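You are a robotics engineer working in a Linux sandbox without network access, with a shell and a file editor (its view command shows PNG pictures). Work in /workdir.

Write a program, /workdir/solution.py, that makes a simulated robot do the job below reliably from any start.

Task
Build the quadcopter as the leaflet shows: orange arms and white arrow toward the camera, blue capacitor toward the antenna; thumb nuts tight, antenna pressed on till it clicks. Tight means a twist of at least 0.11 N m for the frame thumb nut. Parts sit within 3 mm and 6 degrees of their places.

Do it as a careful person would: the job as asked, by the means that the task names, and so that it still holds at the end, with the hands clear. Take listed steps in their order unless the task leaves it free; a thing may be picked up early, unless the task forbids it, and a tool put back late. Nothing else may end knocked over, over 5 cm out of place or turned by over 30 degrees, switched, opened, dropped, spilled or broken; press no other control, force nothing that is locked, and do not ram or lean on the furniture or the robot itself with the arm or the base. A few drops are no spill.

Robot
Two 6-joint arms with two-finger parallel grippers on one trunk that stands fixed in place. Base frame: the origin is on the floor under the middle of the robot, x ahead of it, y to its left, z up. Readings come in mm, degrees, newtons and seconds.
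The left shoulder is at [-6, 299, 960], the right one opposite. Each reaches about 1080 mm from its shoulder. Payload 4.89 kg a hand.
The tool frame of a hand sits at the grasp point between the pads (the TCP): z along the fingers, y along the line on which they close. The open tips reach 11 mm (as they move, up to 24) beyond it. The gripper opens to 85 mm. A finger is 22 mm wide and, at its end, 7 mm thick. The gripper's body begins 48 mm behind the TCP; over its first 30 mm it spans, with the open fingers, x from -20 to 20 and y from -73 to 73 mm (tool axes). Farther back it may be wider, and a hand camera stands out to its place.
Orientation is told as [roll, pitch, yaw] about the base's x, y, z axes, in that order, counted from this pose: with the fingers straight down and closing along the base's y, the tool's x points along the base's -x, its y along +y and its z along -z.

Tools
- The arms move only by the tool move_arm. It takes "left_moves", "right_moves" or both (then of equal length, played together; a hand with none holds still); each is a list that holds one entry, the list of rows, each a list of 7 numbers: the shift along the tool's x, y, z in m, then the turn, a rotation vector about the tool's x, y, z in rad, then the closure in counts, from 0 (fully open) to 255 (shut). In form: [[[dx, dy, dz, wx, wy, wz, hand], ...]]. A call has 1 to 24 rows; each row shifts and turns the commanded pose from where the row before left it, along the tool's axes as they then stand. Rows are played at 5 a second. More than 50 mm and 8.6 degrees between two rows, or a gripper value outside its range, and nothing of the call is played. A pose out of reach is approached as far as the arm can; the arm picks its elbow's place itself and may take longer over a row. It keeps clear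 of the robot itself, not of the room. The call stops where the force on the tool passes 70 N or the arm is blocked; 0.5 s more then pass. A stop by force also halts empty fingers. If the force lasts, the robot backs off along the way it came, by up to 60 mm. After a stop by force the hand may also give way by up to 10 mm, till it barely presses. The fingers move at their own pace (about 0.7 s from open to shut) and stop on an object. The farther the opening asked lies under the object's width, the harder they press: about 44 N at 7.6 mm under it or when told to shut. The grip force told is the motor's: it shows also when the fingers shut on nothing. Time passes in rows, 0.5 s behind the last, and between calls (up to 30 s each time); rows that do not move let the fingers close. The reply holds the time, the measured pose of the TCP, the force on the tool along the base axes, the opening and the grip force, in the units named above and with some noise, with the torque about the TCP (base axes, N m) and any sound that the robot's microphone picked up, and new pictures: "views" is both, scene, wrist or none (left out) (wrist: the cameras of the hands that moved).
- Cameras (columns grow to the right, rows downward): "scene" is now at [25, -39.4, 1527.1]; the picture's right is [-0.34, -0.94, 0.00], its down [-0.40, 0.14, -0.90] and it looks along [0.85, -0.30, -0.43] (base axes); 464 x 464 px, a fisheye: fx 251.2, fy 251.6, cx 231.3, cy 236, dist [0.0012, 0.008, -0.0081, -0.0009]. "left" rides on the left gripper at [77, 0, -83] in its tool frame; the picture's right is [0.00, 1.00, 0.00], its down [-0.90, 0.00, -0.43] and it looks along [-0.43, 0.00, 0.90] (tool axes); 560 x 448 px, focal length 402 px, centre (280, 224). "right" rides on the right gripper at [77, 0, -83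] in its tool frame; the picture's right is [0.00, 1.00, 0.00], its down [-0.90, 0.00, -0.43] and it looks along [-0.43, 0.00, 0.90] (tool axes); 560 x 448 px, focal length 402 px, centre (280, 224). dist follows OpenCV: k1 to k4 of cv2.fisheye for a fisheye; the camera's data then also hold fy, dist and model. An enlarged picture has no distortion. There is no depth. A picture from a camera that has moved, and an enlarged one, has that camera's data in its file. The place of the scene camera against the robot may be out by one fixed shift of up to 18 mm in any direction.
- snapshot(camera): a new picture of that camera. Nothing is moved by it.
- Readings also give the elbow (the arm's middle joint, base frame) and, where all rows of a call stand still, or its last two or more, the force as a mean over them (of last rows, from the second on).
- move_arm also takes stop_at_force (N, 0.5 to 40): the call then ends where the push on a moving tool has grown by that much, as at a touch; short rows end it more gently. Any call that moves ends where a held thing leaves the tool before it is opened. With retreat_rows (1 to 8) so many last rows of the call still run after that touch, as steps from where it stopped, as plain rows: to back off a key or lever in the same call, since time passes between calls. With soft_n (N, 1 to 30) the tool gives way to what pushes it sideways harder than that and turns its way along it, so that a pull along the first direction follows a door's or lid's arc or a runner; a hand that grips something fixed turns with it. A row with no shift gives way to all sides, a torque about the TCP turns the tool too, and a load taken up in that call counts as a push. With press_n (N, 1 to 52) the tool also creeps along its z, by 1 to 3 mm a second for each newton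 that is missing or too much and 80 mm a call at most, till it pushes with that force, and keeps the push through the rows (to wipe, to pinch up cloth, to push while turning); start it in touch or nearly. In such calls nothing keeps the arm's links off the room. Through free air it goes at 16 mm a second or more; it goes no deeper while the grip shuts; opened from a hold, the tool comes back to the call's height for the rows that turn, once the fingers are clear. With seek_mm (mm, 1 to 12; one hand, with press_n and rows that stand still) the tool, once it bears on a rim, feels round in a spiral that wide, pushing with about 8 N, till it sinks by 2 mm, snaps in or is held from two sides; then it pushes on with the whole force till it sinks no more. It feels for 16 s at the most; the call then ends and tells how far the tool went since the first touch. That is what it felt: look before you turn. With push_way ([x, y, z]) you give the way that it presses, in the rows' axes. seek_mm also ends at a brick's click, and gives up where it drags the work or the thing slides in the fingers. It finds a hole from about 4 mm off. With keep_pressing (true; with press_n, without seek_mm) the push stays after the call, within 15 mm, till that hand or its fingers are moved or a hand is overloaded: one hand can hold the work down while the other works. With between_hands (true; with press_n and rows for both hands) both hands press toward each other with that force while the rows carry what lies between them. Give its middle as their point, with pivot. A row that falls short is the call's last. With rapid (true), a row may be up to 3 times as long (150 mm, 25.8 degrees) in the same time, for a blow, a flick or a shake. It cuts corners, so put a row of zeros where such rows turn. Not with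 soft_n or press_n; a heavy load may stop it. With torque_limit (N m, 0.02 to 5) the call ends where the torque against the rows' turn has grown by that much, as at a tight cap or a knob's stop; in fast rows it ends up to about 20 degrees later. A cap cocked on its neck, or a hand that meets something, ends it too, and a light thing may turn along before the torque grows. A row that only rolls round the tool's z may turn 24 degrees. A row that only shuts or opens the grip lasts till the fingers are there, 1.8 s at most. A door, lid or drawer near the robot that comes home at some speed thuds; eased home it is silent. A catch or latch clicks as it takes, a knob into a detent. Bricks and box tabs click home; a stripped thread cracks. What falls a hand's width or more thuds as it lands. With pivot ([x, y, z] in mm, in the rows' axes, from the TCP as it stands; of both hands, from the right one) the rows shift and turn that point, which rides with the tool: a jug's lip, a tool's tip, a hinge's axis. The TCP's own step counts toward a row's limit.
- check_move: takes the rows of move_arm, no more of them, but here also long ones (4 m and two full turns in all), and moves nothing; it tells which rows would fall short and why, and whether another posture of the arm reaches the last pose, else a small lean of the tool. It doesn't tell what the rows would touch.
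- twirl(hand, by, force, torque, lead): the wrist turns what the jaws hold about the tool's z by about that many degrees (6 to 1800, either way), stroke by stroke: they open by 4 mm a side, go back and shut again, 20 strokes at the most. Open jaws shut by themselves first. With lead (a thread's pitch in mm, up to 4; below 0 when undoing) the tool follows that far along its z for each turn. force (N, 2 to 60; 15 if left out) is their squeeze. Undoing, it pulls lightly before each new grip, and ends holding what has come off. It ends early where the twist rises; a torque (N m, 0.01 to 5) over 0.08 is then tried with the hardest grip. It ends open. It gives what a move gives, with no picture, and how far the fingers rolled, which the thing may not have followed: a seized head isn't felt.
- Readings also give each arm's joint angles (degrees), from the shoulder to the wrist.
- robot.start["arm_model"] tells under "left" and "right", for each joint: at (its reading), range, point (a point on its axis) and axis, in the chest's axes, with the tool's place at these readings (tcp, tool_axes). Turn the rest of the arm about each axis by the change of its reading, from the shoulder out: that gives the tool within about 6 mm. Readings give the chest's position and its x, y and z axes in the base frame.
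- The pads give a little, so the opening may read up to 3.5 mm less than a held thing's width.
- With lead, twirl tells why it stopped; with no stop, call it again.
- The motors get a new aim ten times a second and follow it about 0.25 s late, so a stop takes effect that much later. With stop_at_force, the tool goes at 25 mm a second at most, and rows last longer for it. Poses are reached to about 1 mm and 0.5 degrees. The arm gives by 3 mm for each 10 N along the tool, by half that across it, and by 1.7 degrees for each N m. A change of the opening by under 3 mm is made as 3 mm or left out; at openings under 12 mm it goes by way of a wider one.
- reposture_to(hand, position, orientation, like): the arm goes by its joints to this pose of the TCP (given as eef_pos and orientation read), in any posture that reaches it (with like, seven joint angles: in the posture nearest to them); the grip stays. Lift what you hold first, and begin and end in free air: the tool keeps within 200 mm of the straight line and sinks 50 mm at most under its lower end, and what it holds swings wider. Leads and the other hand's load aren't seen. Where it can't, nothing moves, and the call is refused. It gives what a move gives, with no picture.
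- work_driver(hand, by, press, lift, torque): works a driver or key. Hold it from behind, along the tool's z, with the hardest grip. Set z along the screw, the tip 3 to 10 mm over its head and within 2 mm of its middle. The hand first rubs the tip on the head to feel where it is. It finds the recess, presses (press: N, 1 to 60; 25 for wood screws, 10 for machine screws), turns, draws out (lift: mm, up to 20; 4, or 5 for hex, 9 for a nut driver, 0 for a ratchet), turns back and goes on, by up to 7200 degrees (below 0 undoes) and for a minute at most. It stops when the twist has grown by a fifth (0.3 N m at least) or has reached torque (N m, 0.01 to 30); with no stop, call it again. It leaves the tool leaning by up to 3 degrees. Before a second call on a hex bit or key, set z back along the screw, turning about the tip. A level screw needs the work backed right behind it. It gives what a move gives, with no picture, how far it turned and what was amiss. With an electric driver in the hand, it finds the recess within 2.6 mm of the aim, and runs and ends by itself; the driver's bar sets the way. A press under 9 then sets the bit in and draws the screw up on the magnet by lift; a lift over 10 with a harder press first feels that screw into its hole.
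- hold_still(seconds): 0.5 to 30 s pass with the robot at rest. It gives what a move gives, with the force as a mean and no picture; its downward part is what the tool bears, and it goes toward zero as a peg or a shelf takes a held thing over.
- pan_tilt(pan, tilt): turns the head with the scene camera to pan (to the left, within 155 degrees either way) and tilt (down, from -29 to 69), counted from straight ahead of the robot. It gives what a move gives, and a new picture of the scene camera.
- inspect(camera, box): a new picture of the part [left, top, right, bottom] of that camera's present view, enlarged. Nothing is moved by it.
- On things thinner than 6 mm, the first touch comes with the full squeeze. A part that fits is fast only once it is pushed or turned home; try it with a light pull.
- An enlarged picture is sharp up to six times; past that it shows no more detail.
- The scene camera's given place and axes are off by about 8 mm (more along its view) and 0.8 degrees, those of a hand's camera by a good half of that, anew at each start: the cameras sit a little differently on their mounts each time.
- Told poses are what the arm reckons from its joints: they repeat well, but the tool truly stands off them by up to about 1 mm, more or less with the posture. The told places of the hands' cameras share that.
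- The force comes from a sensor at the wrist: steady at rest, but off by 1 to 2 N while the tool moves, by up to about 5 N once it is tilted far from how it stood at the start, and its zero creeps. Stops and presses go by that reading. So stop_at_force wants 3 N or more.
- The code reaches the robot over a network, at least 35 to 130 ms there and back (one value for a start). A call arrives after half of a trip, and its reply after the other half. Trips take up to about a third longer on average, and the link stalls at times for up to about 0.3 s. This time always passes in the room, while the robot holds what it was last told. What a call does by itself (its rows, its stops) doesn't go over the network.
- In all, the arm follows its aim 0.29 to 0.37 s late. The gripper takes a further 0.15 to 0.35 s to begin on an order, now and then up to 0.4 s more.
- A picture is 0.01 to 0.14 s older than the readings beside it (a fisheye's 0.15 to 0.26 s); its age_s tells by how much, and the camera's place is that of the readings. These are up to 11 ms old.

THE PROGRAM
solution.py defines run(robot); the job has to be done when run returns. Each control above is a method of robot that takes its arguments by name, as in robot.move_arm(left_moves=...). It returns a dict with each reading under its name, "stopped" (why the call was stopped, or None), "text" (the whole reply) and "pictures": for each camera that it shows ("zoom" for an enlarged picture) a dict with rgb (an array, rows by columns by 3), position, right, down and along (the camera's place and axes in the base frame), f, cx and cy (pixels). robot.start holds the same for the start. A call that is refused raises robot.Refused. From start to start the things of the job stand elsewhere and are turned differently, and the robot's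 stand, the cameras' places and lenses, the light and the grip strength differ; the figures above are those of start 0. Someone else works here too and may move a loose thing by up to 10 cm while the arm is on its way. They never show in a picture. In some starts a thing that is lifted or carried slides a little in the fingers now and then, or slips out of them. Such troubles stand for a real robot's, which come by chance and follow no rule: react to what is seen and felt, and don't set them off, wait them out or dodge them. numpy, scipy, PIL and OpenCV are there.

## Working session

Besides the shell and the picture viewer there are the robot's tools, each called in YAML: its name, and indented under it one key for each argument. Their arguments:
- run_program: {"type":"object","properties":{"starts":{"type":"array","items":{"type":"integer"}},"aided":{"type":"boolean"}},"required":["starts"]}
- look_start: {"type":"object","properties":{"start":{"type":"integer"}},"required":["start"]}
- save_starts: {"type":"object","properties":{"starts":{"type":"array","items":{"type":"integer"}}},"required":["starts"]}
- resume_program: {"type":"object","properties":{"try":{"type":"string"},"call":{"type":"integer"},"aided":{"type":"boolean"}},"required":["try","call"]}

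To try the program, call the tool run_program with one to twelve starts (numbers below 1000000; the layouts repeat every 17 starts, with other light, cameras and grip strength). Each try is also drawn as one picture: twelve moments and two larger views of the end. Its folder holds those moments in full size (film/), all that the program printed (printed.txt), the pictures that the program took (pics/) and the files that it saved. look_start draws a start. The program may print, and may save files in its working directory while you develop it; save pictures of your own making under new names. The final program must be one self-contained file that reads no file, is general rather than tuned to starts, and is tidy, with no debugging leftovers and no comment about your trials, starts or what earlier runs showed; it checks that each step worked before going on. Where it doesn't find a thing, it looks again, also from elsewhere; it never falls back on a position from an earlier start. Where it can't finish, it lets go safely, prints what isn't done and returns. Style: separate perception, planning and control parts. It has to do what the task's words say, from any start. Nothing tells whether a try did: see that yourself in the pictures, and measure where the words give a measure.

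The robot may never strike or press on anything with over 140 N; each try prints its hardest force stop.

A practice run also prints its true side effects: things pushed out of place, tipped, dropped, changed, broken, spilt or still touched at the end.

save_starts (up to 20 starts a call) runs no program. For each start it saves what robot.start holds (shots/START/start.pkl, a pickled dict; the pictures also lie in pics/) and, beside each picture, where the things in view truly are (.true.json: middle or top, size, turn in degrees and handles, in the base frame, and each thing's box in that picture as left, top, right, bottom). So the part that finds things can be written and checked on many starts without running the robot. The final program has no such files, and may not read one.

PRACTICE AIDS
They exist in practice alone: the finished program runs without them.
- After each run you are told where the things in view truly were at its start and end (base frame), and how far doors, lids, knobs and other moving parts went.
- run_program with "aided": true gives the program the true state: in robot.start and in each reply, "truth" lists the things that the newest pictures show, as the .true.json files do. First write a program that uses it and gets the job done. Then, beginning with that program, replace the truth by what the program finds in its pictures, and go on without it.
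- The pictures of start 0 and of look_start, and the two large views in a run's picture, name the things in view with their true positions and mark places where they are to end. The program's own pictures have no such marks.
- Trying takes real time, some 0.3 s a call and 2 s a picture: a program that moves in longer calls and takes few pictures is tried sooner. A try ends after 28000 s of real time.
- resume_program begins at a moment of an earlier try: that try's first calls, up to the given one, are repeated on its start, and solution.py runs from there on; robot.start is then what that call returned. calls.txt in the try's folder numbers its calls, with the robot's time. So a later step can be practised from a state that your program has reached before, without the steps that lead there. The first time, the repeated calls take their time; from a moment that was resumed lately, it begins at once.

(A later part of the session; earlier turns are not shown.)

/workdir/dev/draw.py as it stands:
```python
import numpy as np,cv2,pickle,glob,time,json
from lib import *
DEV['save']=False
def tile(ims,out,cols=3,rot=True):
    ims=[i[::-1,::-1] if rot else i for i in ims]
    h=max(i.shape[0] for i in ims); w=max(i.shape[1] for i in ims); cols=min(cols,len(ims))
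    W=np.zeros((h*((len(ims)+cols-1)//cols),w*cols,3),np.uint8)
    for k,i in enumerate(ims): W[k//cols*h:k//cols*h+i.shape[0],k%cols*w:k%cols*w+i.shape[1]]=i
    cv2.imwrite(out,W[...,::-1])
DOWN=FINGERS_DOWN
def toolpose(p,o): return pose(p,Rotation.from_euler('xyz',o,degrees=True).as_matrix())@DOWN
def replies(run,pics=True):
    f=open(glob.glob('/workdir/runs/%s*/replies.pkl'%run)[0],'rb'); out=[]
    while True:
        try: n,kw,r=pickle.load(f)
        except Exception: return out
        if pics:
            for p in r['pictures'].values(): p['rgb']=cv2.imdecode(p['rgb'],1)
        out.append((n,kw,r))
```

```bash
cd /workdir; cat src/f_planning.py src/g_control.py
```

```text
class Relief:
    """The heights of what stands on the bench, on a grid of 1 mm. Hands and parts come down from above."""

    CORNER = np.array([350.0, -1150.0])
    SIZE = np.array([1100, 1850])

    def __init__(self, bodies):
        self.heights = np.full(self.SIZE, TABLE_Z, np.float32)
        for body in bodies:
            points = place(body.pose, body.shape.skin)
            np.maximum.at(self.heights, self.cells(points), points[:, 2].astype(np.float32))
        self.widened = {}

    def cells(self, points):
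        cells = np.clip(np.rint(points[..., :2] - self.CORNER).astype(int), 0, self.SIZE - 1)
        return cells[..., 0], cells[..., 1]

    def widened_by(self, margin):
        if margin not in self.widened:
            outline = cv2.MORPH_ELLIPSE if margin < 7 else cv2.MORPH_RECT
            self.widened[margin] = cv2.dilate(self.heights, cv2.getStructuringElement(outline, (2 * margin + 1,) * 2))
        return self.widened[margin]

    def height(self, points, margin):
        """The top of whatever lies within the margin of each point, seen from above."""
        return self.widened_by(margin)[self.cells(points)]

    def gap(self, frames, points, margin):
        """For each frame, how far these points of it stay above everything."""
        world = place_all(frames, points)
        return (world[..., 2] - self.height(world, margin)).min(1)

    def room(self, points, above):
        """How far each point is, seen from above, from anything that is higher than that."""
        return cv2.distanceTransform(np.uint8(self.widened_by(2) <= above), cv2.DIST_L2, 5)[self.cells(points)]


@lru_cache(maxsize=None)
def hand_skin(width, play):
    """Points on the pads as they close on this width from play mm a side, and on the rest of the hand."""
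    pieces = hand_pieces(min(width + 2 * play, FULLY_OPEN), width)
    return (thinned(np.vstack([piece.surface(3.0) for piece in pieces[:2]]), 2.5),
            thinned(np.vstack([piece.surface(12.0) for piece in pieces[2:]]), 12.0))


def swept_hand():
    """Points on the hand with its fingers at any opening."""
    return np.vstack(hand_skin(0, FULLY_OPEN))


GRIP_PLAYS = {5.0: 0.0, 2.5: 1.0}     # how far the pads stand off a part before they close, and the cost of each
RELEASE_PLAY = 2.5
LIFT = 70.0
RELAY_COST = 2.0


def tool_costs(kinematics, relief, tools, width, play):
    """What it costs for the hand to come down to each of these poses; infinite where it cannot."""
    pads, rest = hand_skin(width, play)
    costs = np.full(len(tools), np.inf)
    free = np.flatnonzero(from_above(tools) & kinematics.may_reach(tools))
    gaps = relief.gap(tools[free], pads, 2)
    free, gaps = free[gaps > 0.5], gaps[gaps > 0.5]
    if len(free):
        angles, reached = kinematics.solve(tools[free])
        reached &= kinematics.reaches(shift(z=LIFT) @ tools[free]) & (relief.gap(tools[free], rest, 9) > 2)
        strain = (angles[:, 5] / 170) ** 2 * 0.6 + np.maximum(40 - angles[:, kinematics.ELBOW], 0) / 25
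        squeeze = np.maximum(1.5 - gaps, 0) + 1.2 * (relief.gap(tools[free], pads, 4) < 0.5)
        costs[free] = np.where(reached, strain + squeeze, np.inf)
    return costs


class Stances:
    """For each of some poses of a part and each of some grips: the cheapest way for a hand to stand there,
    with the part's pose turned so that the grip applies, and the play of the pads."""

    def __init__(self, hand, relief, kind, poses, grip_list, plays):
        self.grips = grip_list
        turned_poses = np.reshape(poses, (-1, 1, 4, 4)) @ kind.turns
        costs = np.full((len(turned_poses), len(grip_list), len(kind.turns), len(plays)), np.inf)
        for width, (n, (play, extra)) in itertools.product({g.width for g in grip_list}, enumerate(plays.items())):
            chosen = [k for k, grip in enumerate(grip_list) if grip.width == width]
            tools = turned_poses[:, None] @ np.array([grip_list[k].tool for k in chosen])[:, None]
            flat = tool_costs(hand.kinematics, relief, tools.reshape(-1, 4, 4), width, play)
            costs[..., n][:, chosen] = flat.reshape(tools.shape[:3]) + extra
        costs = costs.reshape(*costs.shape[:2], len(kind.turns) * len(plays))
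        turn_index, play_index = np.divmod(costs.argmin(2), len(plays))
        self.costs = costs.min(2)
        self.poses = turned_poses[np.arange(len(turned_poses))[:, None], turn_index]
        self.plays = np.array(list(plays))[play_index]

    def cheapest_grips(self, count=10):
        totals = self.costs[0] + [grip.cost for grip in self.grips]
        return [self.grips[k] for k in np.argsort(totals)[:count] if np.isfinite(totals[k])]


@dataclass
class Transfer:
    """One hand brings a part from start to goal without letting go. The grip applies to both poses."""
    cost: float
    hand: object
    part: Part
    grip: Grip
    play: float
    start: np.ndarray
    goal: np.ndarray
    final: bool = False     # whether the goal is the part's seat


class Planner:
    """Plans the moves of one part, among the other things as they now lie."""

    def __init__(self, bench, part, ignoring=()):
        self.bench, self.part, self.kind = bench, part, part.kind
        self.relief = Relief(bench.bodies(but=[part, *ignoring]))
        own = Relief([part]).heights
        self.buried = ((own > TABLE_Z) & (self.relief.heights > own + 1)).sum() > 80

    def taking(self, hand, poses, grip_list):
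        return Stances(hand, self.relief, self.kind, poses, grip_list, GRIP_PLAYS)

    def leaving(self, hand, poses, grip_list):
        return Stances(hand, self.relief, self.kind, poses, grip_list, {RELEASE_PLAY: 0.0})

    def transfer(self, hand, taking, leaving, extra=0.0):
        """The cheapest transfer to any of the poses of leaving, each of which may have an extra cost."""
        totals = taking.costs + leaving.costs + [grip.cost for grip in taking.grips] + np.reshape(extra, (-1, 1))
        if self.buried or not np.isfinite(totals).any():
            return None
        i, k = np.unravel_index(totals.argmin(), totals.shape)
        return Transfer(totals[i, k], hand, self.part, taking.grips[k], taking.plays[0, k], taking.poses[0, k],
                        leaving.poses[i, k])

    def direct(self, hand, goal, grip_list):
        return self.transfer(hand, self.taking(hand, self.part.pose, grip_list), self.leaving(hand, goal, grip_list))

    def free_spots(self, hands, rest):
        """Places where the part can rest in this way on a flat floor, away from the drone and within easy reach
        of these hands, the best first. Each is a set of poses with different headings, with a cost."""
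        others = self.bench.bodies(but=[self.part]) + [Body(FINISHED_DRONE, self.bench.site)]
        relief = Relief(others)
        grid = np.mgrid[500:1100:15, -800:400:15].reshape(2, -1).T.astype(float)
        reach = np.max([np.linalg.norm(grid - hand.kinematics.base[:2], axis=1) for hand in hands], axis=0)
        room = np.minimum(relief.room(grid, TABLE_Z + TRAY_FLOOR + 1), inset(self.bench.outline, grid) - 15)
        costs = (np.maximum(reach - 800, 0) / 60 + np.linalg.norm(grid - self.part.centre[:2], axis=1) / 400
                 + np.maximum(35 - room, 0) / 20)
        spins = ROUND if not self.kind.round else ROUND[::2] if lean(rest) > 45 else ROUND[:1]
        headings = np.array(spins) @ shift(*-place(rest, self.kind.centre)[:2]) @ rest
        for k in (k for k in np.argsort(costs) if room[k] > 10):
            floor = self.bench.floor(grid[k])
            poses = shift(*grid[k], floor) @ headings
            points = place_all(poses, self.kind.rough_skin)
            free = (relief.height(points, 6).max(1) < floor + 1) & (inset(self.bench.outline, points).min(1) > 15)
            if free.any():
                yield poses[free], costs[k]

    def resting_place(self, hand, grip):
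        """A free spot for the part, which the hand already holds with this grip."""
        for rest in self.kind.rests:
            for poses, _ in itertools.islice(self.free_spots([hand], rest), 100):
                leaving = self.leaving(hand, poses, [grip])
                if np.isfinite(leaving.costs).any():
                    return leaving.poses[leaving.costs.argmin(), 0]
        return None

    def aside(self, hand, rest, helpers=(), onward=lambda poses: 0.0):
        """The cheapest transfer to a free spot. Onward gives the cost of going on from poses there."""
        grip_list = self.taking(hand, self.part.pose, self.kind.grips_at(rest)).cheapest_grips()
        if not grip_list:
            return None
        taking, found = self.taking(hand, self.part.pose, grip_list), []
        for poses, cost in itertools.islice(self.free_spots([hand, *helpers], rest), 60):
            found.append(self.transfer(hand, taking, self.leaving(hand, poses, grip_list), cost + onward(poses)))
            if sum(map(bool, found)) >= 8:
                break
        return cheapest(found)

    def relay(self, fitter, helper, rest, grip_list, extra=0.0):
        """The cheapest transfer to a spot where the fitting hand can take the part with one of these grips."""
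        def onward(poses):
            return (self.taking(fitter, poses, grip_list).costs + extra).min(1) + RELAY_COST

        return cheapest([self.aside(fitter, rest, (), onward), self.aside(helper, rest, [fitter], onward)])

    def toward(self, fitter, helper, goal):
        """The next transfer on the part's way to its seat: straight there, to a spot where the fitting hand can
        get a better grip on it, or, if it has toppled, to a spot where it can be stood up."""
        upright, *toppled = self.kind.rests
        fitting = [grip for grip in self.kind.grips if grip.fits]
        direct = self.direct(fitter, goal, fitting)
        seat_grips = self.leaving(fitter, goal, fitting).cheapest_grips()
        if direct:
            direct.final = True
        if not seat_grips or direct and direct.cost < RELAY_COST + 1.5:
            return direct
        seating = self.leaving(fitter, goal, seat_grips).costs + [grip.cost for grip in seat_grips]
        transfer = cheapest([direct, self.relay(fitter, helper, upright, seat_grips, seating)])
        if transfer or lean(self.kind.turned_like(self.part.pose, upright)) < 45:
            return transfer
        righting = self.kind.grips_at(upright)
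        return cheapest(self.relay(fitter, helper, rest, [grip for grip in self.kind.grips_at(rest) if grip in righting])
                        for rest in toppled if lean(rest) > 45)


def cheapest(transfers):
    return min(filter(None, transfers), key=lambda transfer: transfer.cost + 2 * transfer.part.setbacks, default=None)


def clearing(bench, hands, parts):
    """The cheapest transfer that takes one of these parts out of the way."""
    planners = [Planner(bench, part) for part in parts]
    return (cheapest(planner.aside(hand, planner.kind.rests[0]) for planner in planners for hand in hands)
            or cheapest(planner.aside(hand, rest) for planner in planners for hand in hands for rest in planner.kind.rests[1:]))


def on_site(bench):
    """The loose parts that lie where the finished drone needs the room."""
    relief = Relief([Body(FINISHED_DRONE, bench.site)])
    return [part for part in bench.loose if part.kind is not BOTTOM_PLATE
            and relief.height(place(part.pose, part.kind.rough_skin), 6).max() > TABLE_Z + 1]


def next_transfer(bench, fitter, helper, kind, seat):
    """The next transfer on the way to fitting a part of this kind; what is in the way is moved first."""
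    goal, strays = bench.site @ seat, on_site(bench)
    parts = [part for part in strays if part.kind is kind] or bench.of_kind(kind)
    transfer = clearing(bench, (fitter, helper), [part for part in strays if part not in parts])
    transfer = transfer or cheapest(Planner(bench, part).toward(fitter, helper, goal) for part in parts)
    for part, other in itertools.product(parts, bench.loose):
        near = min(np.linalg.norm(other.centre - spot) for spot in (part.centre, goal[:3, 3])) < other.kind.radius + 170
        if not transfer and near and other is not part and Planner(bench, part, [other]).toward(fitter, helper, goal):
            transfer = clearing(bench, (fitter, helper), [other])
    return transfer


def building_sites(bench, plate, kinematics):
    """Poses for the bottom plate at which the whole drone has room and is in easy reach, the best first."""
    outline = thinned(FINISHED_DRONE.rough_skin * (1, 1, 0), 12.0)
    seats = np.array([seat[:3, 3] for _, seat in LEAFLET_STEPS])
    grid = np.mgrid[600:1000:10, -450:0:10].reshape(2, -1).T
    poses = np.array([plate.pose] + [shift(x, y, TABLE_Z) @ spin for x, y in grid for spin in ROUND])
    reach = np.linalg.norm(place_all(poses, seats)[..., :2] - kinematics.base[:2], axis=2).max(1)
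    points = place_all(poses, outline)
    room = np.minimum(Relief(bench.fixtures).room(points, TABLE_Z + 1), inset(bench.outline, points)).min(1)
    blocked = Relief([part for part in bench.loose if part is not plate]).room(points, TABLE_Z + 1).min(1)
    costs = np.maximum(reach - 740, 0) / 40 + np.maximum(30 - room, 0) / 6 + np.clip(25 - blocked, 0, 20) / 6
    costs += np.abs((heading(poses) - heading(plate.pose) + 180) % 360 - 180) / 180
    costs[0] -= 1.0
    return [poses[k] for k in np.argsort(costs) if room[k] > 6]


def rises(relief, tools, points, lowest=TABLE_Z):
    """How far each tool pose has to be raised for these points of the tool to be well clear of everything."""
    world = place_all(np.asarray(tools), points)
    return np.maximum((np.maximum(relief.height(world, 20) + 14, lowest) - world[..., 2]).max(1), 0)


def crossing(kinematics, relief, start, goal, points, lowest):
    """Waypoints that take these points of the tool straight up, across and straight down, with a rest at each
    corner so that it is not cut."""
    route, poses = [start, *kinematics.route(start, goal)], [start]
    for a, b in zip(route, route[1:]):
        count = int(max(distance(a, b) / 36, angle_between(a, b) / 7.9)) + 1
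        poses += [blend(a, b, (k + 1) / count) for k in range(count)]
    levels = np.array([frame[2, 3] for frame in poses])
    lifts = rises(relief, poses, points, lowest)
    heights = np.maximum(ndimage.maximum_filter1d((levels + lifts) * (lifts > 0), 3), levels)
    heights = np.minimum(np.maximum.accumulate(heights), np.maximum.accumulate(heights[::-1])[::-1])
    poses = [raised(frame, lift) for frame, lift in zip(poses, heights - levels)]
    return poses[:1] * 2 * bool(lifts[:2].any()) + poses[1:] + [poses[-1], goal] * bool(lifts[-2:].any())


def vantage(kinematics, relief, tool, points, aside=0.0):
    """A clear pose at or over this one; if the arm can, so far to one side that it sees from another angle."""
    options = [tool @ shift(y=y) for y in (aside, -aside, 0)]
    lifts = rises(relief, options, points)
    options = [raised(option, lift) for option, lift in zip(options, lifts)]
    return options[int(np.argmin(lifts + (0, 0, 40) + 1000 * ~kinematics.reaches(options)))]


def viewpoint(kinematics, relief, target, span, yaw, tilt):
    """A tool pose from which the camera looks at the target over this span, tilted from straight down.
    The hand leans toward its shoulder as far as it must to get there; None if it cannot."""
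    outward = unit((target - kinematics.base) * (1, 1, 0))
    camera = turn("z", yaw) @ turn("y", CAMERA_TILT - tilt) @ FINGERS_DOWN @ pose(rotation=CAMERA_MOUNT[:3, :3])
    tools = [pose(target, from_vector(np.radians(angle) * np.cross(outward, UP))) @ camera @ shift(z=-span)
             @ inverse(CAMERA_MOUNT) for angle in (0, 8, 16, 24, 32)]
    usable = kinematics.reaches(tools) & (rises(relief, tools, swept_hand()) == 0)
    return tools[int(usable.argmax())] if usable.any() else None


# ======================================================================================================
# Control
# ======================================================================================================

MAX_ROWS = 24
SHUT = 255
STILL = np.eye(4)


@dataclass
class Load:
    """A part in a hand."""
    part: Part
    grip: Grip
    in_hand: np.ndarray     # the part's pose in the tool frame

    def tool_for(self, part_pose):
        return part_pose @ inverse(self.in_hand)


class Hand:
    """One arm with its gripper and its camera."""

    def __init__(self, robot, side):
        self.robot, self.side = robot, side
        chest = pose(robot.start["chest position"], np.array(robot.start["chest axes"]).T)
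        self.kinematics = Kinematics(robot.start["arm_model"][side], chest)
        self.eye = Eye()
        self.offset = np.zeros(3)   # of the tool as the camera's data tell it, from the tool's own reading
        self.load = None
        self.closure = 0
        self.read(robot.start)
        self.aim = self.pose

    def read(self, reply):
        rotation = Rotation.from_euler("xyz", reply[f"{self.side}_orientation"], degrees=True).as_matrix()
        self.pose = pose(self.offset + reply[f"{self.side}_eef_pos"], rotation) @ FINGERS_DOWN
        self.opening = reply[f"{self.side}_gripper_width"]
        self.force = np.array(reply[f"{self.side}_force"])
        self.twist = reply[f"{self.side}_wrist_torque"][2]
        self.roll = reply[f"{self.side}_joint angles"][-1]
        self.heard = reply.get("heard") or ""
        return reply

    # ---- Moving ----

    def row(self, step):
        return [*map(float, step[:3, 3] / 1000), *map(float, to_vector(step)), self.closure]

    def rows_rolling_to(self, roll):
        count = int(abs(roll - self.roll) / 23.5) + 1
        return [self.row(turn("z", (roll - self.roll) / count))] * count

    def play(self, rows, **options):
        """Plays the rows; tells why they were cut short, or None."""
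        for first in range(0, len(rows), MAX_ROWS):
            moves = {f"{self.side}_moves": [rows[first:first + MAX_ROWS]]}
            reply = self.read(self.robot.move_arm(**moves, **options))
            if reply["stopped"]:
                self.aim = self.pose
                return reply["stopped"]
        return None

    def follow(self, waypoints, stride=45.0, pause=0, **options):
        """Moves through the poses in rows no longer than stride; tells why it stopped, or None."""
        rows, previous = [], self.aim
        for waypoint in waypoints:
            count = int(max(distance(previous, waypoint) / stride, angle_between(previous, waypoint) / 8)) + 1
            poses = [blend(previous, waypoint, k / count) for k in range(count + 1)]
            rows += [self.row(inverse(a) @ b) for a, b in zip(poses, poses[1:])]
            previous = waypoint
        self.aim = previous
        return self.play(rows + [self.row(STILL)] * pause, **options)

    def on_target(self):
        return distance(self.aim, self.pose) < 4 and angle_between(self.aim, self.pose) < 2

    def move(self, waypoints, stride=45.0):
        """Moves through free air and comes to rest. The next move makes up for most of what this one missed."""
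        stopped = self.follow(waypoints, stride, pause=2)
        if not stopped and not self.on_target():
            self.wait()
        if not stopped and not self.on_target():
            self.aim = self.pose
            stopped = self.follow(waypoints[-1:], stride, pause=2)
        if stopped or not self.on_target():
            self.aim = self.pose
            raise Trouble(f"the {self.side} arm did not get there ({stopped or 'out of reach'})")
        self.aim = blend(self.aim, self.pose, 0.6)

    def line_up(self, goal, point, tolerance=0.45):
        """Comes down to the goal again and again, till this point of the tool stands right above its place.
        The joints stick too much for small sideways steps."""
        for attempt in range(6):
            self.move([raised(goal, 2), goal])
            miss = (place(self.pose, point) - place(goal, point))[:2]
            if np.linalg.norm(miss) < tolerance:
                break
        log("   lined up", attempt, miss.round(2))  #dev

    def feel(self, goal, stride, force):
        """Moves toward the goal till something is touched; tells whether something was."""
        stopped = self.follow([goal], stride, stop_at_force=force)
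        self.check_load()
        return stopped is not None

    def wait(self, seconds=0.5):
        self.read(self.robot.hold_still(seconds=seconds))

    # ---- Gripping ----

    def aim_fingers(self, opening):
        self.closure = int(np.clip(round(SHUT * (1 - opening / FULLY_OPEN)), 0, SHUT))

    def set_opening(self, opening):
        self.aim_fingers(opening)
        self.play([self.row(STILL)])

    def grips(self, width):
        """Whether the fingers have stopped on something about this wide."""
        return self.closure == SHUT and abs(self.opening - width) < 3.5

    def check_load(self):
        if self.load and not self.grips(self.load.grip.width):
            raise Trouble(f"the {self.load.part.kind.name} has left the fingers")

    def note_load(self):
        """Takes over a new measurement of the held part."""
        self.load.in_hand = inverse(self.pose) @ self.load.part.pose

    def skin(self):
        """Points on the hand and on what it holds, in the tool frame."""
        if not self.load:
            return swept_hand()
        return np.vstack([*hand_skin(self.load.grip.width, 0), place(self.load.in_hand, self.load.part.kind.rough_skin)])

    # ---- Taking pictures ----

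    def view_from(self, picture):
        """Makes a view of the picture, and brings the tool's pose in line with the camera's told place."""
        view = View(picture, self.eye, None)
        gap = view.told[:3, 3] - (self.pose @ CAMERA_MOUNT)[:3, 3]
        self.offset, self.pose, self.aim = self.offset + gap, shift(*gap) @ self.pose, shift(*gap) @ self.aim
        view.hand = Body(Shape(hand_pieces(self.opening)[:4]), self.pose)
        if self.load:
            self.load.part.pose = self.pose @ self.load.in_hand
        view.call, view.opening = self.robot.n, self.opening  #dev
        return view

    def wide_view(self):
        return self.view_from(self.robot.snapshot(camera=self.side)["pictures"][self.side])

    def close_view(self, points=(), border=20):
        """An enlarged picture of the part of the camera's view that holds these points and the load."""
        held = place(self.pose @ self.load.in_hand, self.load.part.kind.vertices) if self.load else []
        local = place(inverse(self.pose @ CAMERA_MOUNT @ self.eye.error), [*points, *held])
        pixels = np.clip(PICTURE / 2 + FOCAL * local[:, :2] / np.maximum(local[:, 2:], 1), 0, PICTURE)
        low, high = pixels.min(0) - border, pixels.max(0) + border
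        size = PICTURE * np.clip(((high - low) / PICTURE).max(), 0.2, 1.0)
        corner = np.clip((low + high - size) / 2, 0, PICTURE - size)
        window = [int(round(value)) for value in (*corner, *(corner + size))]
        return self.view_from(self.robot.inspect(camera=self.side, box=window)["pictures"]["zoom"])


PARKED = {"left": shift(500, 420, 1020) @ FINGERS_DOWN, "right": shift(500, -520, 1020) @ FINGERS_DOWN}


class Arms:
    """Both hands, which take turns over the bench."""

    def __init__(self, robot, bench):
        self.bench = bench
        self.hands = self.left, self.right = Hand(robot, "left"), Hand(robot, "right")

    def relief(self):
        return Relief(self.bench.bodies())

    def cross(self, hand, goal, relief):
        lowest = TABLE_Z + (40 if hand.load else 88)
        hand.move(crossing(hand.kinematics, relief, hand.aim, goal, hand.skin(), lowest))
        hand.check_load()

    def park(self, hand, relief):
        if distance(hand.pose, PARKED[hand.side]) > 10:
            self.cross(hand, PARKED[hand.side], relief)

    def travel(self, hand, goal, aside=0.0):
        """Brings the hand to a clear pose at or over the goal, with the other hand out of the way."""
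        relief = self.relief()
        self.park(self.left if hand is self.right else self.right, relief)
        self.cross(hand, vantage(hand.kinematics, relief, goal, hand.skin(), aside), relief)
```

```bash
cd /workdir; cat src/h_looking.py src/i_handling.py src/j_job.py
```

```text
SWEEP = {"left": [(730, 210), (940, 210), (940, 10), (730, 10)],
         "right": [(730, -220), (940, -220), (940, -440), (730, -440), (730, -660), (940, -660)]}
SWEEP_YAWS = (0, 50, -50)
CALIBRATION_VIEWS = [(230, 0, 25), (220, 25, 20), (200, 60, 25), (200, 105, 20), (350, 20, 5), (300, -25, 40),
                     (185, -60, 25), (200, -105, 20)]     # span, yaw, tilt


class Scout:
    """Takes the hands' cameras to where they see what is needed."""

    def __init__(self, arms):
        self.arms, self.bench = arms, arms.bench
        self.yaws = itertools.cycle(SWEEP_YAWS)

    def aim_camera(self, hand, target, span, yaw, tilt):
        """Tells whether the hand could get to such a view of the target."""
        tool = viewpoint(hand.kinematics, self.arms.relief(), np.asarray(target, float), span, yaw, tilt)
        if tool is not None:
            self.arms.travel(hand, tool)
        return tool is not None

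    def sweep(self):
        """Views of the whole bench, each time from another direction."""
        yaw, views = next(self.yaws), []
        for hand in self.arms.hands:
            hand.set_opening(FULLY_OPEN)
            for spot in SWEEP[hand.side]:
                if any(self.aim_camera(hand, (*spot, TABLE_Z), 410, angle, 10) for angle in (yaw, 0)):
                    views.append(hand.wide_view())
        return views

    def survey(self):
        """Maps the bench and calibrates both cameras."""
        views = self.sweep()
        for hand in self.arms.hands:
            hand.eye.gains = colour_gains([view.raw for view in views if view.eye is hand.eye])
        self.bench.map_out(views)
        self.bench.review(views, (*MOTOR_ARMS, BOTTOM_PLATE))
        plates, motor_arms = self.bench.of_kind(BOTTOM_PLATE), self.bench.of_kind(*MOTOR_ARMS)
        if not plates or not motor_arms:
            raise Trouble("the bottom plate and the motor arms are not all in sight")
        middle = np.mean([part.centre for part in motor_arms], axis=0) - (40, 0, 0)
        self.calibrate(self.arms.right, plates[0])
        self.calibrate(self.arms.left, min(motor_arms, key=lambda part: np.linalg.norm(part.centre - middle)))
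        self.bench.map_out(views)
        self.bench.review(views)
        return True

    def calibrate(self, hand, part):
        """Learns how the camera sits on its mount, by looking at a part from all round."""
        hand.eye.error, views, support = np.eye(4), [], 0.0
        for span, yaw, tilt in CALIBRATION_VIEWS:
            if self.aim_camera(hand, part.centre, span, yaw, tilt):
                views.append(hand.close_view(part.vertices(), 30))
                support = self.bench.calibrate(part, views)
        show("cal", views, [part])  #dev
        if len(views) < 5 or support < 0.65:
            raise Trouble(f"the {hand.side} camera could not be calibrated")

    def look_around(self, hand, spot):
        """Looks at a place from high up, and at the whole bench if a part is still missing."""
        hand.set_opening(FULLY_OPEN)
        if self.aim_camera(hand, (*spot[:2], TABLE_Z), 300, 0, 10):
            self.bench.review([hand.wide_view()])
        if self.bench.missing():
            self.bench.review(self.sweep())

    def find(self, kind):
        """Makes sure that a loose part of this kind is known."""
        for _ in SWEEP_YAWS:
            if not self.bench.of_kind(kind):
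                self.bench.review(self.sweep())
        if not self.bench.of_kind(kind):
            raise Impasse(f"no {kind.name} is to be seen")

    def examine(self, hand, part, grip):
        """Measures a part and its neighbours from over the grip; tells whether the part lay as expected."""
        bench, expected = self.bench, part.pose
        self.arms.travel(hand, raised(part.pose @ grip.tool, LIFT), aside=50)
        hand.set_opening(FULLY_OPEN)
        wide = hand.wide_view()
        bench.review([wide])
        if part not in bench.loose:
            if bench.missing()[part.kind]:
                self.look_around(hand, part.centre)
            return False
        if distance(part.pose, expected) > 15 or angle_between(part.pose, expected) > 15:
            return False
        views = [hand.close_view(part.vertices(), 40)]
        self.arms.travel(hand, raised(part.pose @ grip.tool, 55))
        views.append(hand.close_view(part.vertices(), 30))
        for other in bench.loose:
            if other is not part and np.linalg.norm(other.centre - part.centre) < other.kind.radius + 50:
                fit = bench.measure(other, [wide, views[-1]])
                other.pose = fit.pose if fit.support > GOOD_FIT and fit.length > 40 else other.pose
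        fit = bench.identify(part, views)
        log("examined", part.kind.name, fmt(fit.pose), fit.support, fit.length)  #dev
        show("take", views, [part.at(fit.pose)], bench.bodies(but=[part]))  #dev
        if fit.support < FAIR_FIT:
            bench.loose.remove(part)
            raise Trouble(f"the {part.kind.name} does not look as it should")
        part.pose = part.kind.turned_like(fit.pose, expected)
        return True

    def inspect_drone(self):
        """The fitted parts that two views from opposite sides do not show in their places."""
        hand, views = self.arms.right, []
        hand.set_opening(FULLY_OPEN)
        for yaw in (70, -70):
            if self.aim_camera(hand, self.bench.drone().centre, 300, yaw, 30):
                views.append(hand.wide_view())
                self.bench.measure_drone(views[-1])
        return self.bench.out_of_place(views)


NUDGES = (0, 0, 1, -1, 2, -2)   # along the tool's x, the way in which a single view is least sure
THREAD_PITCH = 0.7
NUT_START = 5.2                 # a nut that stops no higher than this over its seat has met the thread
TIGHT, TIGHT_ENOUGH = 0.19, 0.14    # N m
GIVE = 0.3                      # mm for each newton that the arm pushes with


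class Handler:
    """Picks parts up, sets them down and fits them."""

    def __init__(self, arms, scout):
        self.arms, self.scout, self.bench = arms, scout, arms.bench

    def take(self, transfer):
        """Picks the part up, if it lies as the plan needs it; tells whether it did."""
        hand, grip, part = transfer.hand, transfer.grip, transfer.part
        part.pose = transfer.start
        if not self.scout.examine(hand, part, grip):
            return False
        tool, relief = part.pose @ grip.tool, Relief(self.bench.bodies(but=[part]))
        if np.isinf(tool_costs(hand.kinematics, relief, tool[None], grip.width, transfer.play)[0]):
            return False
        if np.linalg.norm((tool - hand.aim)[:2, 3]) > 2 or angle_between(tool, hand.aim) > 3:
            self.arms.travel(hand, raised(tool, 55))
        hand.set_opening(grip.width + 2 * transfer.play)
        if not hand.feel(raised(tool, 2 * bool(grip.plunge)), 5, 4) and grip.plunge:
            hand.feel(raised(tool, -grip.plunge), 1, 3)
        log(" down", fmte(inverse(tool) @ hand.pose), hand.force)  #dev
        if hand.pose[2, 3] - tool[2, 3] > 2.5:
            raise Trouble(f"the fingers met something beside the {part.kind.name}")
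        hand.set_opening(0)
        log(" shut", hand.opening, fmte(inverse(tool) @ hand.pose), hand.force)  #dev
        if not hand.grips(grip.width):
            hand.set_opening(max(hand.opening, grip.width) + 2 * RELEASE_PLAY)
            raise Trouble(f"the fingers did not close on the {part.kind.name}")
        hand.load = Load(part, grip, inverse(hand.pose) @ part.pose)
        hand.load.in_hand[1, 3] = inverse(grip.tool)[1, 3]
        self.bench.loose.remove(part)
        self.bench.held.append(part)
        hand.move([raised(hand.aim, 30)], 15)
        self.measure_load(hand, hand.close_view())
        return True

    def measure_load(self, hand, view):
        hand.check_load()
        self.bench.measure_held(hand.load.part, view)
        hand.note_load()

    def let_go(self, hand):
        """Opens the fingers and lifts them off."""
        load, hand.load = hand.load, None
        load.part.pose = hand.pose @ load.in_hand
        self.bench.held.remove(load.part)
        self.bench.loose.append(load.part)
        hand.set_opening(load.grip.width + 2 * RELEASE_PLAY)
        hand.move([raised(hand.aim, 45)], 12)

    def lower_and_let_go(self, hand, tool):
        touched = hand.feel(raised(tool, 3 + hand.load.grip.plunge), 4, 3) or hand.feel(raised(tool, -5), 1, 3)
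        log(" set", touched, fmte(inverse(tool) @ hand.pose), hand.force)  #dev
        self.let_go(hand)

    def set_down(self, hand, goal):
        """Sets the held part down at the goal, once a look has shown that the place is still free."""
        part = hand.load.part
        self.arms.travel(hand, raised(hand.load.tool_for(goal), 40))
        view = hand.wide_view()
        self.measure_load(hand, view)
        self.bench.review([view])
        points = place(goal, part.kind.rough_skin)
        if Relief(self.bench.loose).height(points, 3).max() > TABLE_Z + 1:
            raise Trouble(f"something lies where the {part.kind.name} was to go")
        hand.move([raised(hand.load.tool_for(goal), hand.aim[2, 3] - hand.load.tool_for(goal)[2, 3])])
        self.lower_and_let_go(hand, hand.load.tool_for(goal))

    def empty(self, hand):
        """Sets down what the hand still holds, and forgets a part that it has lost."""
        load = hand.load
        if load:
            hand.wait()
        if load and hand.opening < 2:
            hand.load = None
            self.bench.held.remove(load.part)
        elif load:
            load.grip = replace(load.grip, width=hand.opening)
            goal = Planner(self.bench, load.part).resting_place(hand, load.grip)
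            if goal is None:
                raise Impasse(f"there is no room to set the {load.part.kind.name} down")
            self.arms.travel(hand, raised(goal @ load.grip.tool, 25))
            self.lower_and_let_go(hand, goal @ load.grip.tool)

    def insert(self, hand, seat):
        """Slides the held part down over its pins; tells how high over its seat it has come to rest."""
        bench, load = self.bench, hand.load
        kind = load.part.kind

        def tool_at(level):
            return raised(load.tool_for(levelled(bench.site) @ seat), level)

        above = max(kind.slide + 4, STUD_TOP + 8 - seat[2, 3]) + 25
        self.arms.travel(hand, tool_at(above), aside=65)
        view = hand.close_view(place(bench.site, BOTTOM_PLATE.vertices))
        bench.measure_drone(view)
        self.measure_load(hand, view)
        self.arms.travel(hand, tool_at(above))
        if hand.feel(tool_at(kind.slide + 6), 5, 5):
            raise Trouble(f"the {kind.name} met something on the way to its pins")
        height = kind.slide
        for attempt, nudge in enumerate(NUDGES):
            hand.move([tool_at(height + 3)])
            view = hand.close_view(place(bench.site @ seat, kind.vertices), 50)
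            if attempt:
                bench.measure_drone(view)
                self.measure_load(hand, view)
            bench.measure_together(load.part, view)
            hand.note_load()
            sideways = nudge * unit(hand.pose[:3, 0] * (1, 1, 0))
            hand.line_up(shift(*sideways) @ tool_at(height + 1.5), load.in_hand[:3, 3])
            for level, stride in ((height - 3, 1), (2.5, 3), (-5, 1)):
                touched = level < height and hand.feel(shift(*sideways) @ tool_at(level), stride, 5 + attempt)
                if touched:
                    break
            height = hand.pose[2, 3] - tool_at(0)[2, 3]
            log(" insert", kind.name, attempt, touched, "at", height, fmte(inverse(bench.site @ seat) @ hand.pose @ load.in_hand), hand.force)  #dev
            if height < (NUT_START if kind is NUT else 2.2):
                return height
        if height < kind.slide - 3:
            return height
        raise Trouble(f"the {kind.name} does not go onto its pins")

    def regrip(self, hand, level, roll):
        """Lets go of a nut, rolls back, and grips it again with the TCP at this height."""
        rows = [hand.row(shift(z=-1.5))]
        hand.aim_fingers(25)
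        hand.play(rows + [hand.row(STILL)] + hand.rows_rolling_to(roll) + [hand.row(STILL)])
        idle_twist = hand.twist
        rows = [hand.row(shift(z=hand.pose[2, 3] - level)), hand.row(STILL)]
        hand.aim_fingers(0)
        hand.play(rows + [hand.row(STILL)])
        hand.aim = hand.pose
        hand.check_load()
        return idle_twist

    def screw_down(self, hand, seat, height):
        """Runs the held nut down its stud stroke by stroke, then tightens it in small steps. The hand presses
        down while it turns, so that the drone does not turn along."""
        level = TABLE_Z + seat[2, 3] + 4 + fingertip(hand.opening)
        turned, stops = 0.0, 0
        for _ in range(14):
            start = hand.roll
            stopped = hand.play([hand.row(shift(z=2.2))] + hand.rows_rolling_to(165), torque_limit=0.09)
            turned, stops = turned + hand.roll - start, stops + 1 if stopped else 0
            log("  stroke", round(turned), (stopped or "")[:70], hand.pose[2, 3] - level, hand.force, hand.twist, hand.opening)  #dev
            if stops and turned > 1800 or stops > 1:
                break
            self.regrip(hand, level + max(height - turned / 360 * THREAD_PITCH, 0), -165)
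        for _ in range(3):
            idle_twist, twists = self.regrip(hand, level, min(hand.roll, 0)), [0.0]
            hand.play([hand.row(shift(z=3.5)), hand.row(STILL)])
            while np.mean(twists[-2:]) < TIGHT and len(twists) < 20:
                hand.play([hand.row(turn("z", 3))] * 2)
                twists.append(hand.twist - idle_twist)
            log("  tighten", np.round(twists, 2), idle_twist, hand.pose[2, 3] - level, hand.force, hand.opening)  #dev
            hand.play([hand.row(shift(z=-2))])
            hand.aim = hand.pose
            if np.mean(sorted(twists)[-3:]) >= TIGHT_ENOUGH:
                return True
        self.let_go(hand)
        raise Impasse("a thumb nut does not come tight")

    def press_home(self, hand):
        """Presses the held antenna straight down, a little harder each time; tells whether it has clicked."""
        idle, clicked = hand.force[2], False
        while not clicked and hand.force[2] - idle < 32 and distance(hand.aim, hand.pose) < 14:
            hand.follow([raised(hand.aim, -1.5)], 0.8, pause=1)
            clicked = bool(hand.heard)
            log("  press", hand.heard, hand.pose[2, 3], hand.force)  #dev
        hand.follow([raised(hand.aim, max(hand.force[2] - idle, 0) * GIVE)], 2)
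        return clicked

    def fit(self, hand, seat):
        """Fits the held part, lets go of it and checks that it is home."""
        part = hand.load.part
        height = self.insert(hand, seat)
        if part.kind is NUT:
            home = self.screw_down(hand, seat, height)
            self.let_go(hand)
        elif part.kind is ANTENNA:
            home = self.press_home(hand)
            self.let_go(hand)
        else:
            self.let_go(hand)
            points = [*place(self.bench.site @ seat, part.kind.vertices), *place(self.bench.site, at_height(STUDS, 0))]
            home = self.bench.is_seated(part, seat, hand.close_view(points, 50))
        if not home:
            raise Trouble(f"the {part.kind.name} has not gone home")
        self.bench.add_to_drone(part, seat)


# ======================================================================================================
# The job
# ======================================================================================================

class Job:
    """Takes the leaflet's steps in their order, and tries again where one goes wrong."""

    def __init__(self, robot):
        self.refused = robot.Refused
        self.bench = Bench()
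        self.arms = Arms(robot, self.bench)
        self.scout = Scout(self.arms)
        self.handler = Handler(self.arms, self.scout)
        self.transfer = None
        DEV['job'] = self  #dev

    def build(self):
        self.persist(self.scout.survey, attempts=4)
        dump(self, 'survey')  #dev
        self.persist(self.place_bottom_plate)
        for kind, seat in LEAFLET_STEPS:
            log("=== step", len(self.bench.fitted), kind.name); dump(self, len(self.bench.fitted))  #dev
            self.persist(self.advance, kind, seat)
        self.persist(self.inspect)

    def persist(self, step, *arguments, attempts=14):
        """Repeats a step till it tells that it is done, and puts things straight after each trouble."""
        troubled = False
        for _ in range(attempts):
            try:
                if troubled:
                    self.recover()
                    troubled = False
                if step(*arguments):
                    return
            except (Trouble, self.refused) as trouble:
                print(f"Trying again: {trouble}.")
                log("TROUBLE", trouble)  #dev
                DEV['troubles'] = DEV.get('troubles', 0) + 1  #dev
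                if DEV['troubles'] > DEV.get('limit', 7): raise Impasse("dev limit")  #dev
                troubled = True
        raise Impasse("too many tries")

    def recover(self):
        """Empties the hand that was at work, and looks at how things lie where it stands."""
        if self.transfer:
            hand = self.transfer.hand
            spot = hand.pose[:3, 3]
            self.transfer.part.setbacks += 1
            self.handler.empty(hand)
            self.arms.travel(hand, hand.pose)
            self.scout.look_around(hand, spot)

    def carry_out(self, transfer):
        """Tells whether the transfer has fitted its part."""
        self.transfer, site = transfer, self.bench.site
        log("plan", transfer.part.kind.name, transfer.hand.side, transfer.final, transfer.cost, fmt(transfer.start), fmt(transfer.goal), "grip", fmte(inverse(FINGERS_DOWN) @ transfer.grip.tool), transfer.play)  #dev
        if not self.handler.take(transfer):
            return False
        if transfer.final:
            self.handler.fit(transfer.hand, inverse(site) @ transfer.goal)
        else:
            self.handler.set_down(transfer.hand, transfer.goal)
        return transfer.final

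    def place_bottom_plate(self):
        """Brings the bottom plate to where the drone has room, unless it lies there already."""
        bench, hand = self.bench, self.arms.right
        self.scout.find(BOTTOM_PLATE)
        plate = bench.of_kind(BOTTOM_PLATE)[-1]
        for bench.site in building_sites(bench, plate, hand.kinematics)[:20]:
            if np.allclose(bench.site, plate.pose):
                bench.add_to_drone(plate, np.eye(4))
                return True
            transfer = (clearing(bench, self.arms.hands, on_site(bench))
                        or Planner(bench, plate).direct(hand, bench.site, BOTTOM_PLATE.grips))
            if transfer:
                return self.carry_out(transfer)
        raise Impasse("the bottom plate cannot be brought to a free place")

    def advance(self, kind, seat):
        """Makes one transfer toward a step of the leaflet; tells whether the step is done."""
        self.scout.find(kind)
        transfer = next_transfer(self.bench, self.arms.right, self.arms.left, kind, seat)
        if transfer is None:
            self.bench.loose = [part for part in self.bench.loose if part.kind is not kind]
            raise Trouble(f"there is no way to grip the {kind.name}")
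        return self.carry_out(transfer)

    def inspect(self):
        for part in self.scout.inspect_drone():
            print(f"Not seen in its place: {part.kind.name}.")
        return True

    def withdraw(self):
        """Sets down what is still held and takes both hands away."""
        for hand, _ in itertools.product(self.arms.hands, range(3)):
            try:
                self.handler.empty(hand)
                self.arms.park(hand, self.arms.relief())
            except (Trouble, Impasse, self.refused) as trouble:
                print(f"While withdrawing: {trouble}.")


def run(robot):
    robot = Spy(robot)  #dev
    job = Job(robot)
    try:
        job.build()
        print("The quadcopter is built.")
    except Impasse as impasse:
        steps = [BOTTOM_PLATE] + [kind for kind, _ in LEAFLET_STEPS]
        print(f"Stopped: {impasse}. Not fitted:", ", ".join(kind.name for kind in steps[len(job.bench.fitted):]))
    job.withdraw()
```

```bash
cd /workdir; cat dev/t29.py dev/rp.py dev/lg.sh dev/sub.py; cat build.py; ls runs/023_start4 | head -40; grep -n "TROUBLE" runs/023_start*/log.txt
```

```text
from rp import *
r=Rec('019_start4',0); r.state('survey'); b=r.b; b.site=shift(790,-300,740)@turn('z',90)
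p=b.of_kind(NOSE_CAMERA)[0]; P=Planner(b,p); print(P.buried, inset(b.outline,p.centre))
for h in r.job.arms.hands:
    print(h.side,h.kinematics.base,np.linalg.norm((p.centre-h.kinematics.base)[:2]))
    st=P.taking(h,p.pose,p.kind.grips)
    for g,c in zip(p.kind.grips,st.costs[0]):
        T=p.pose@g.tool
        if h.kinematics.reaches([T])[0]: print(g.width,fmte(inverse(FINGERS_DOWN)@g.tool),c,h.kinematics.reaches([raised(T,70)]),P.relief.gap(T[None],hand_skin(g.width,2.5)[0],2),P.relief.gap(T[None],hand_skin(g.width,2.5)[1],9))
k=r.job.arms.right.kinematics
for tilt in (0,10,15,20,30,45):
    print(tilt,[max(x for x in range(700,1300,5) if k.reaches([shift(k.base[0]+x,k.base[1],z)@turn('y',-tilt)@FINGERS_DOWN@shift(z=-24)])[0]) for z in (745,815)])
from draw import *
import sys,lib
class Fake:
    class Refused(Exception): pass
    def __init__(s,start): s.start=start; s.n=0
class Rec:
    """recorded run: views by call number"""
    def __init__(s,run,upto=10**9):
        s.dir=glob.glob('/workdir/runs/%s'%run)[0]; f=open(s.dir+'/replies.pkl','rb'); s.R=[]
        while len(s.R)<=upto:
            try: s.R.append(pickle.load(f))
            except Exception: break
        s.robot=Fake(s.R[0][2]); s.job=Job(s.robot); s.b=s.job.bench; s.H={h.side:h for h in s.job.arms.hands}; s.meta={}; s.truths={}
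        for n,(name,kw,r) in enumerate(s.R):
            if 'left_eef_pos' in r: last=r
            if name in('snapshot','inspect'): s.meta[n]=(kw['camera'],name,last)
            for t in r.get('truth') or []: s.truths.setdefault((t['name'],tuple(t['centre'])),t)
    def view(s,n):
        side,name,last=s.meta[n]; h=s.H[side]; h.read(last); p=dict(s.R[n][2]['pictures']['zoom' if name=='inspect' else side]); p['rgb']=cv2.imdecode(p['rgb'],1); s.robot.n=n
        v=h.view_from(p); v.side=side; v.kind=name; return v
    def views(s,a,b,side=None,kind=None): return [s.view(n) for n,m in s.meta.items() if a<=n<=b and side in(None,m[0]) and kind in(None,m[1])]
    def gains(s):
        vs=s.views(0,24)
        for h in s.H.values(): h.eye.gains=colour_gains([v.raw for v in vs if v.eye is h.eye])
        return vs
    def state(s,tag): restore(s.job,pickle.load(open(s.dir+'/state_%s.pkl'%tag,'rb')))
    def true(s,kind,near):
        c=[t for t in s.truths.values() if NAMES.get(t['name']) is kind]
        return min(c,key=lambda t:np.linalg.norm(np.array(t['centre'])-near)) if c else None
#!/bin/bash
# lg.sh run before after [pattern]
grep -v "cand\|calibrate" /workdir/runs/$1/log.txt | grep -m1 -B$2 -A$3 "${4:-TROUBLE}" | cut -c1-190
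def sub(f,a,b):
    s=open('/workdir/src/'+f).read(); assert s.count(a)==1,(f,a,s.count(a)); open('/workdir/src/'+f,'w').write(s.replace(a,b))
def between(f,a,b,new):
    s=open('/workdir/src/'+f).read(); assert s.count(a)==1,(f,a,s.count(a)); i=s.index(a); j=s.index(b,i) if b else len(s); open('/workdir/src/'+f,'w').write(s[:i]+new+s[j:])
import glob,sys,re
# build.py            -> dev/lib.py
# build.py dev [files] -> solution.py with dev lines and extra files ; build.py final -> clean solution.py
src=''.join(open(f).read() for f in sorted(glob.glob('/workdir/src/*.py')))
tools=open('/workdir/dev/devtools.py').read()
open('/workdir/dev/lib.py','w').write(src+tools)
if sys.argv[1:2]==['dev']:
    open('/workdir/solution.py','w').write(src+tools+''.join('\n\n'+open(f).read() for f in sys.argv[2:]))
if sys.argv[1:2]==['final']:
    open('/workdir/solution.py','w').write(''.join(l for l in src.splitlines(True) if not l.rstrip().endswith('#dev')))
calls.txt
film
film.png
log.txt
o0040_cal0.jpg
o0040_cal1.jpg
o0040_cal2.jpg
o0040_cal3.jpg
o0040_cal4.jpg
o0040_cal5.jpg
o0040_cal6.jpg
o0040_cal7.jpg
o0057_cal0.jpg
o0057_cal1.jpg
o0057_cal2.jpg
o0057_cal3.jpg
o0057_cal4.jpg
o0057_cal5.jpg
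o0057_cal6.jpg
o0057_cal7.jpg
o0064_take0.jpg
o0064_take1.jpg
o0069_held0.jpg
o0071_held0.jpg
o0083_take0.jpg
o0083_take1.jpg
o0088_held0.jpg
o0091_drone0.jpg
o0091_held0.jpg
o0095_hover0.jpg
o0104_seated0.jpg
o0111_take0.jpg
o0111_take1.jpg
o0116_held0.jpg
o0118_drone0.jpg
o0118_held0.jpg
o0122_hover0.jpg
o0130_seated0.jpg
o0136_take0.jpg
o0136_take1.jpg
runs/023_start1/log.txt:103:#120 TROUBLE the right arm did not get there (stopped in row 4 (right hand): the held thing left the tool; the commanded pose is now the measured one)
runs/023_start1/log.txt:257:#395 TROUBLE the right arm did not get there (stopped in row 5 (right hand): the held thing left the tool; the commanded pose is now the measured one)
runs/023_start1/log.txt:401:#704 TROUBLE there is no way to grip the thumb nut
runs/023_start4/log.txt:210:#301 TROUBLE there is no way to grip the nose camera
runs/023_start4/log.txt:217:#305 TROUBLE there is no way to grip the nose camera
runs/023_start4/log.txt:224:#309 TROUBLE there is no way to grip the nose camera
runs/023_start4/log.txt:231:#313 TROUBLE there is no way to grip the nose camera
runs/023_start4/log.txt:238:#317 TROUBLE there is no way to grip the nose camera
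runs/023_start4/log.txt:242:#344 TROUBLE there is no way to grip the nose camera
runs/023_start4/log.txt:245:#372 TROUBLE there is no way to grip the nose camera
runs/023_start4/log.txt:248:#400 TROUBLE there is no way to grip the nose camera
runs/023_start7/log.txt:351:#602 TROUBLE the fingers did not close on the thumb nut
```

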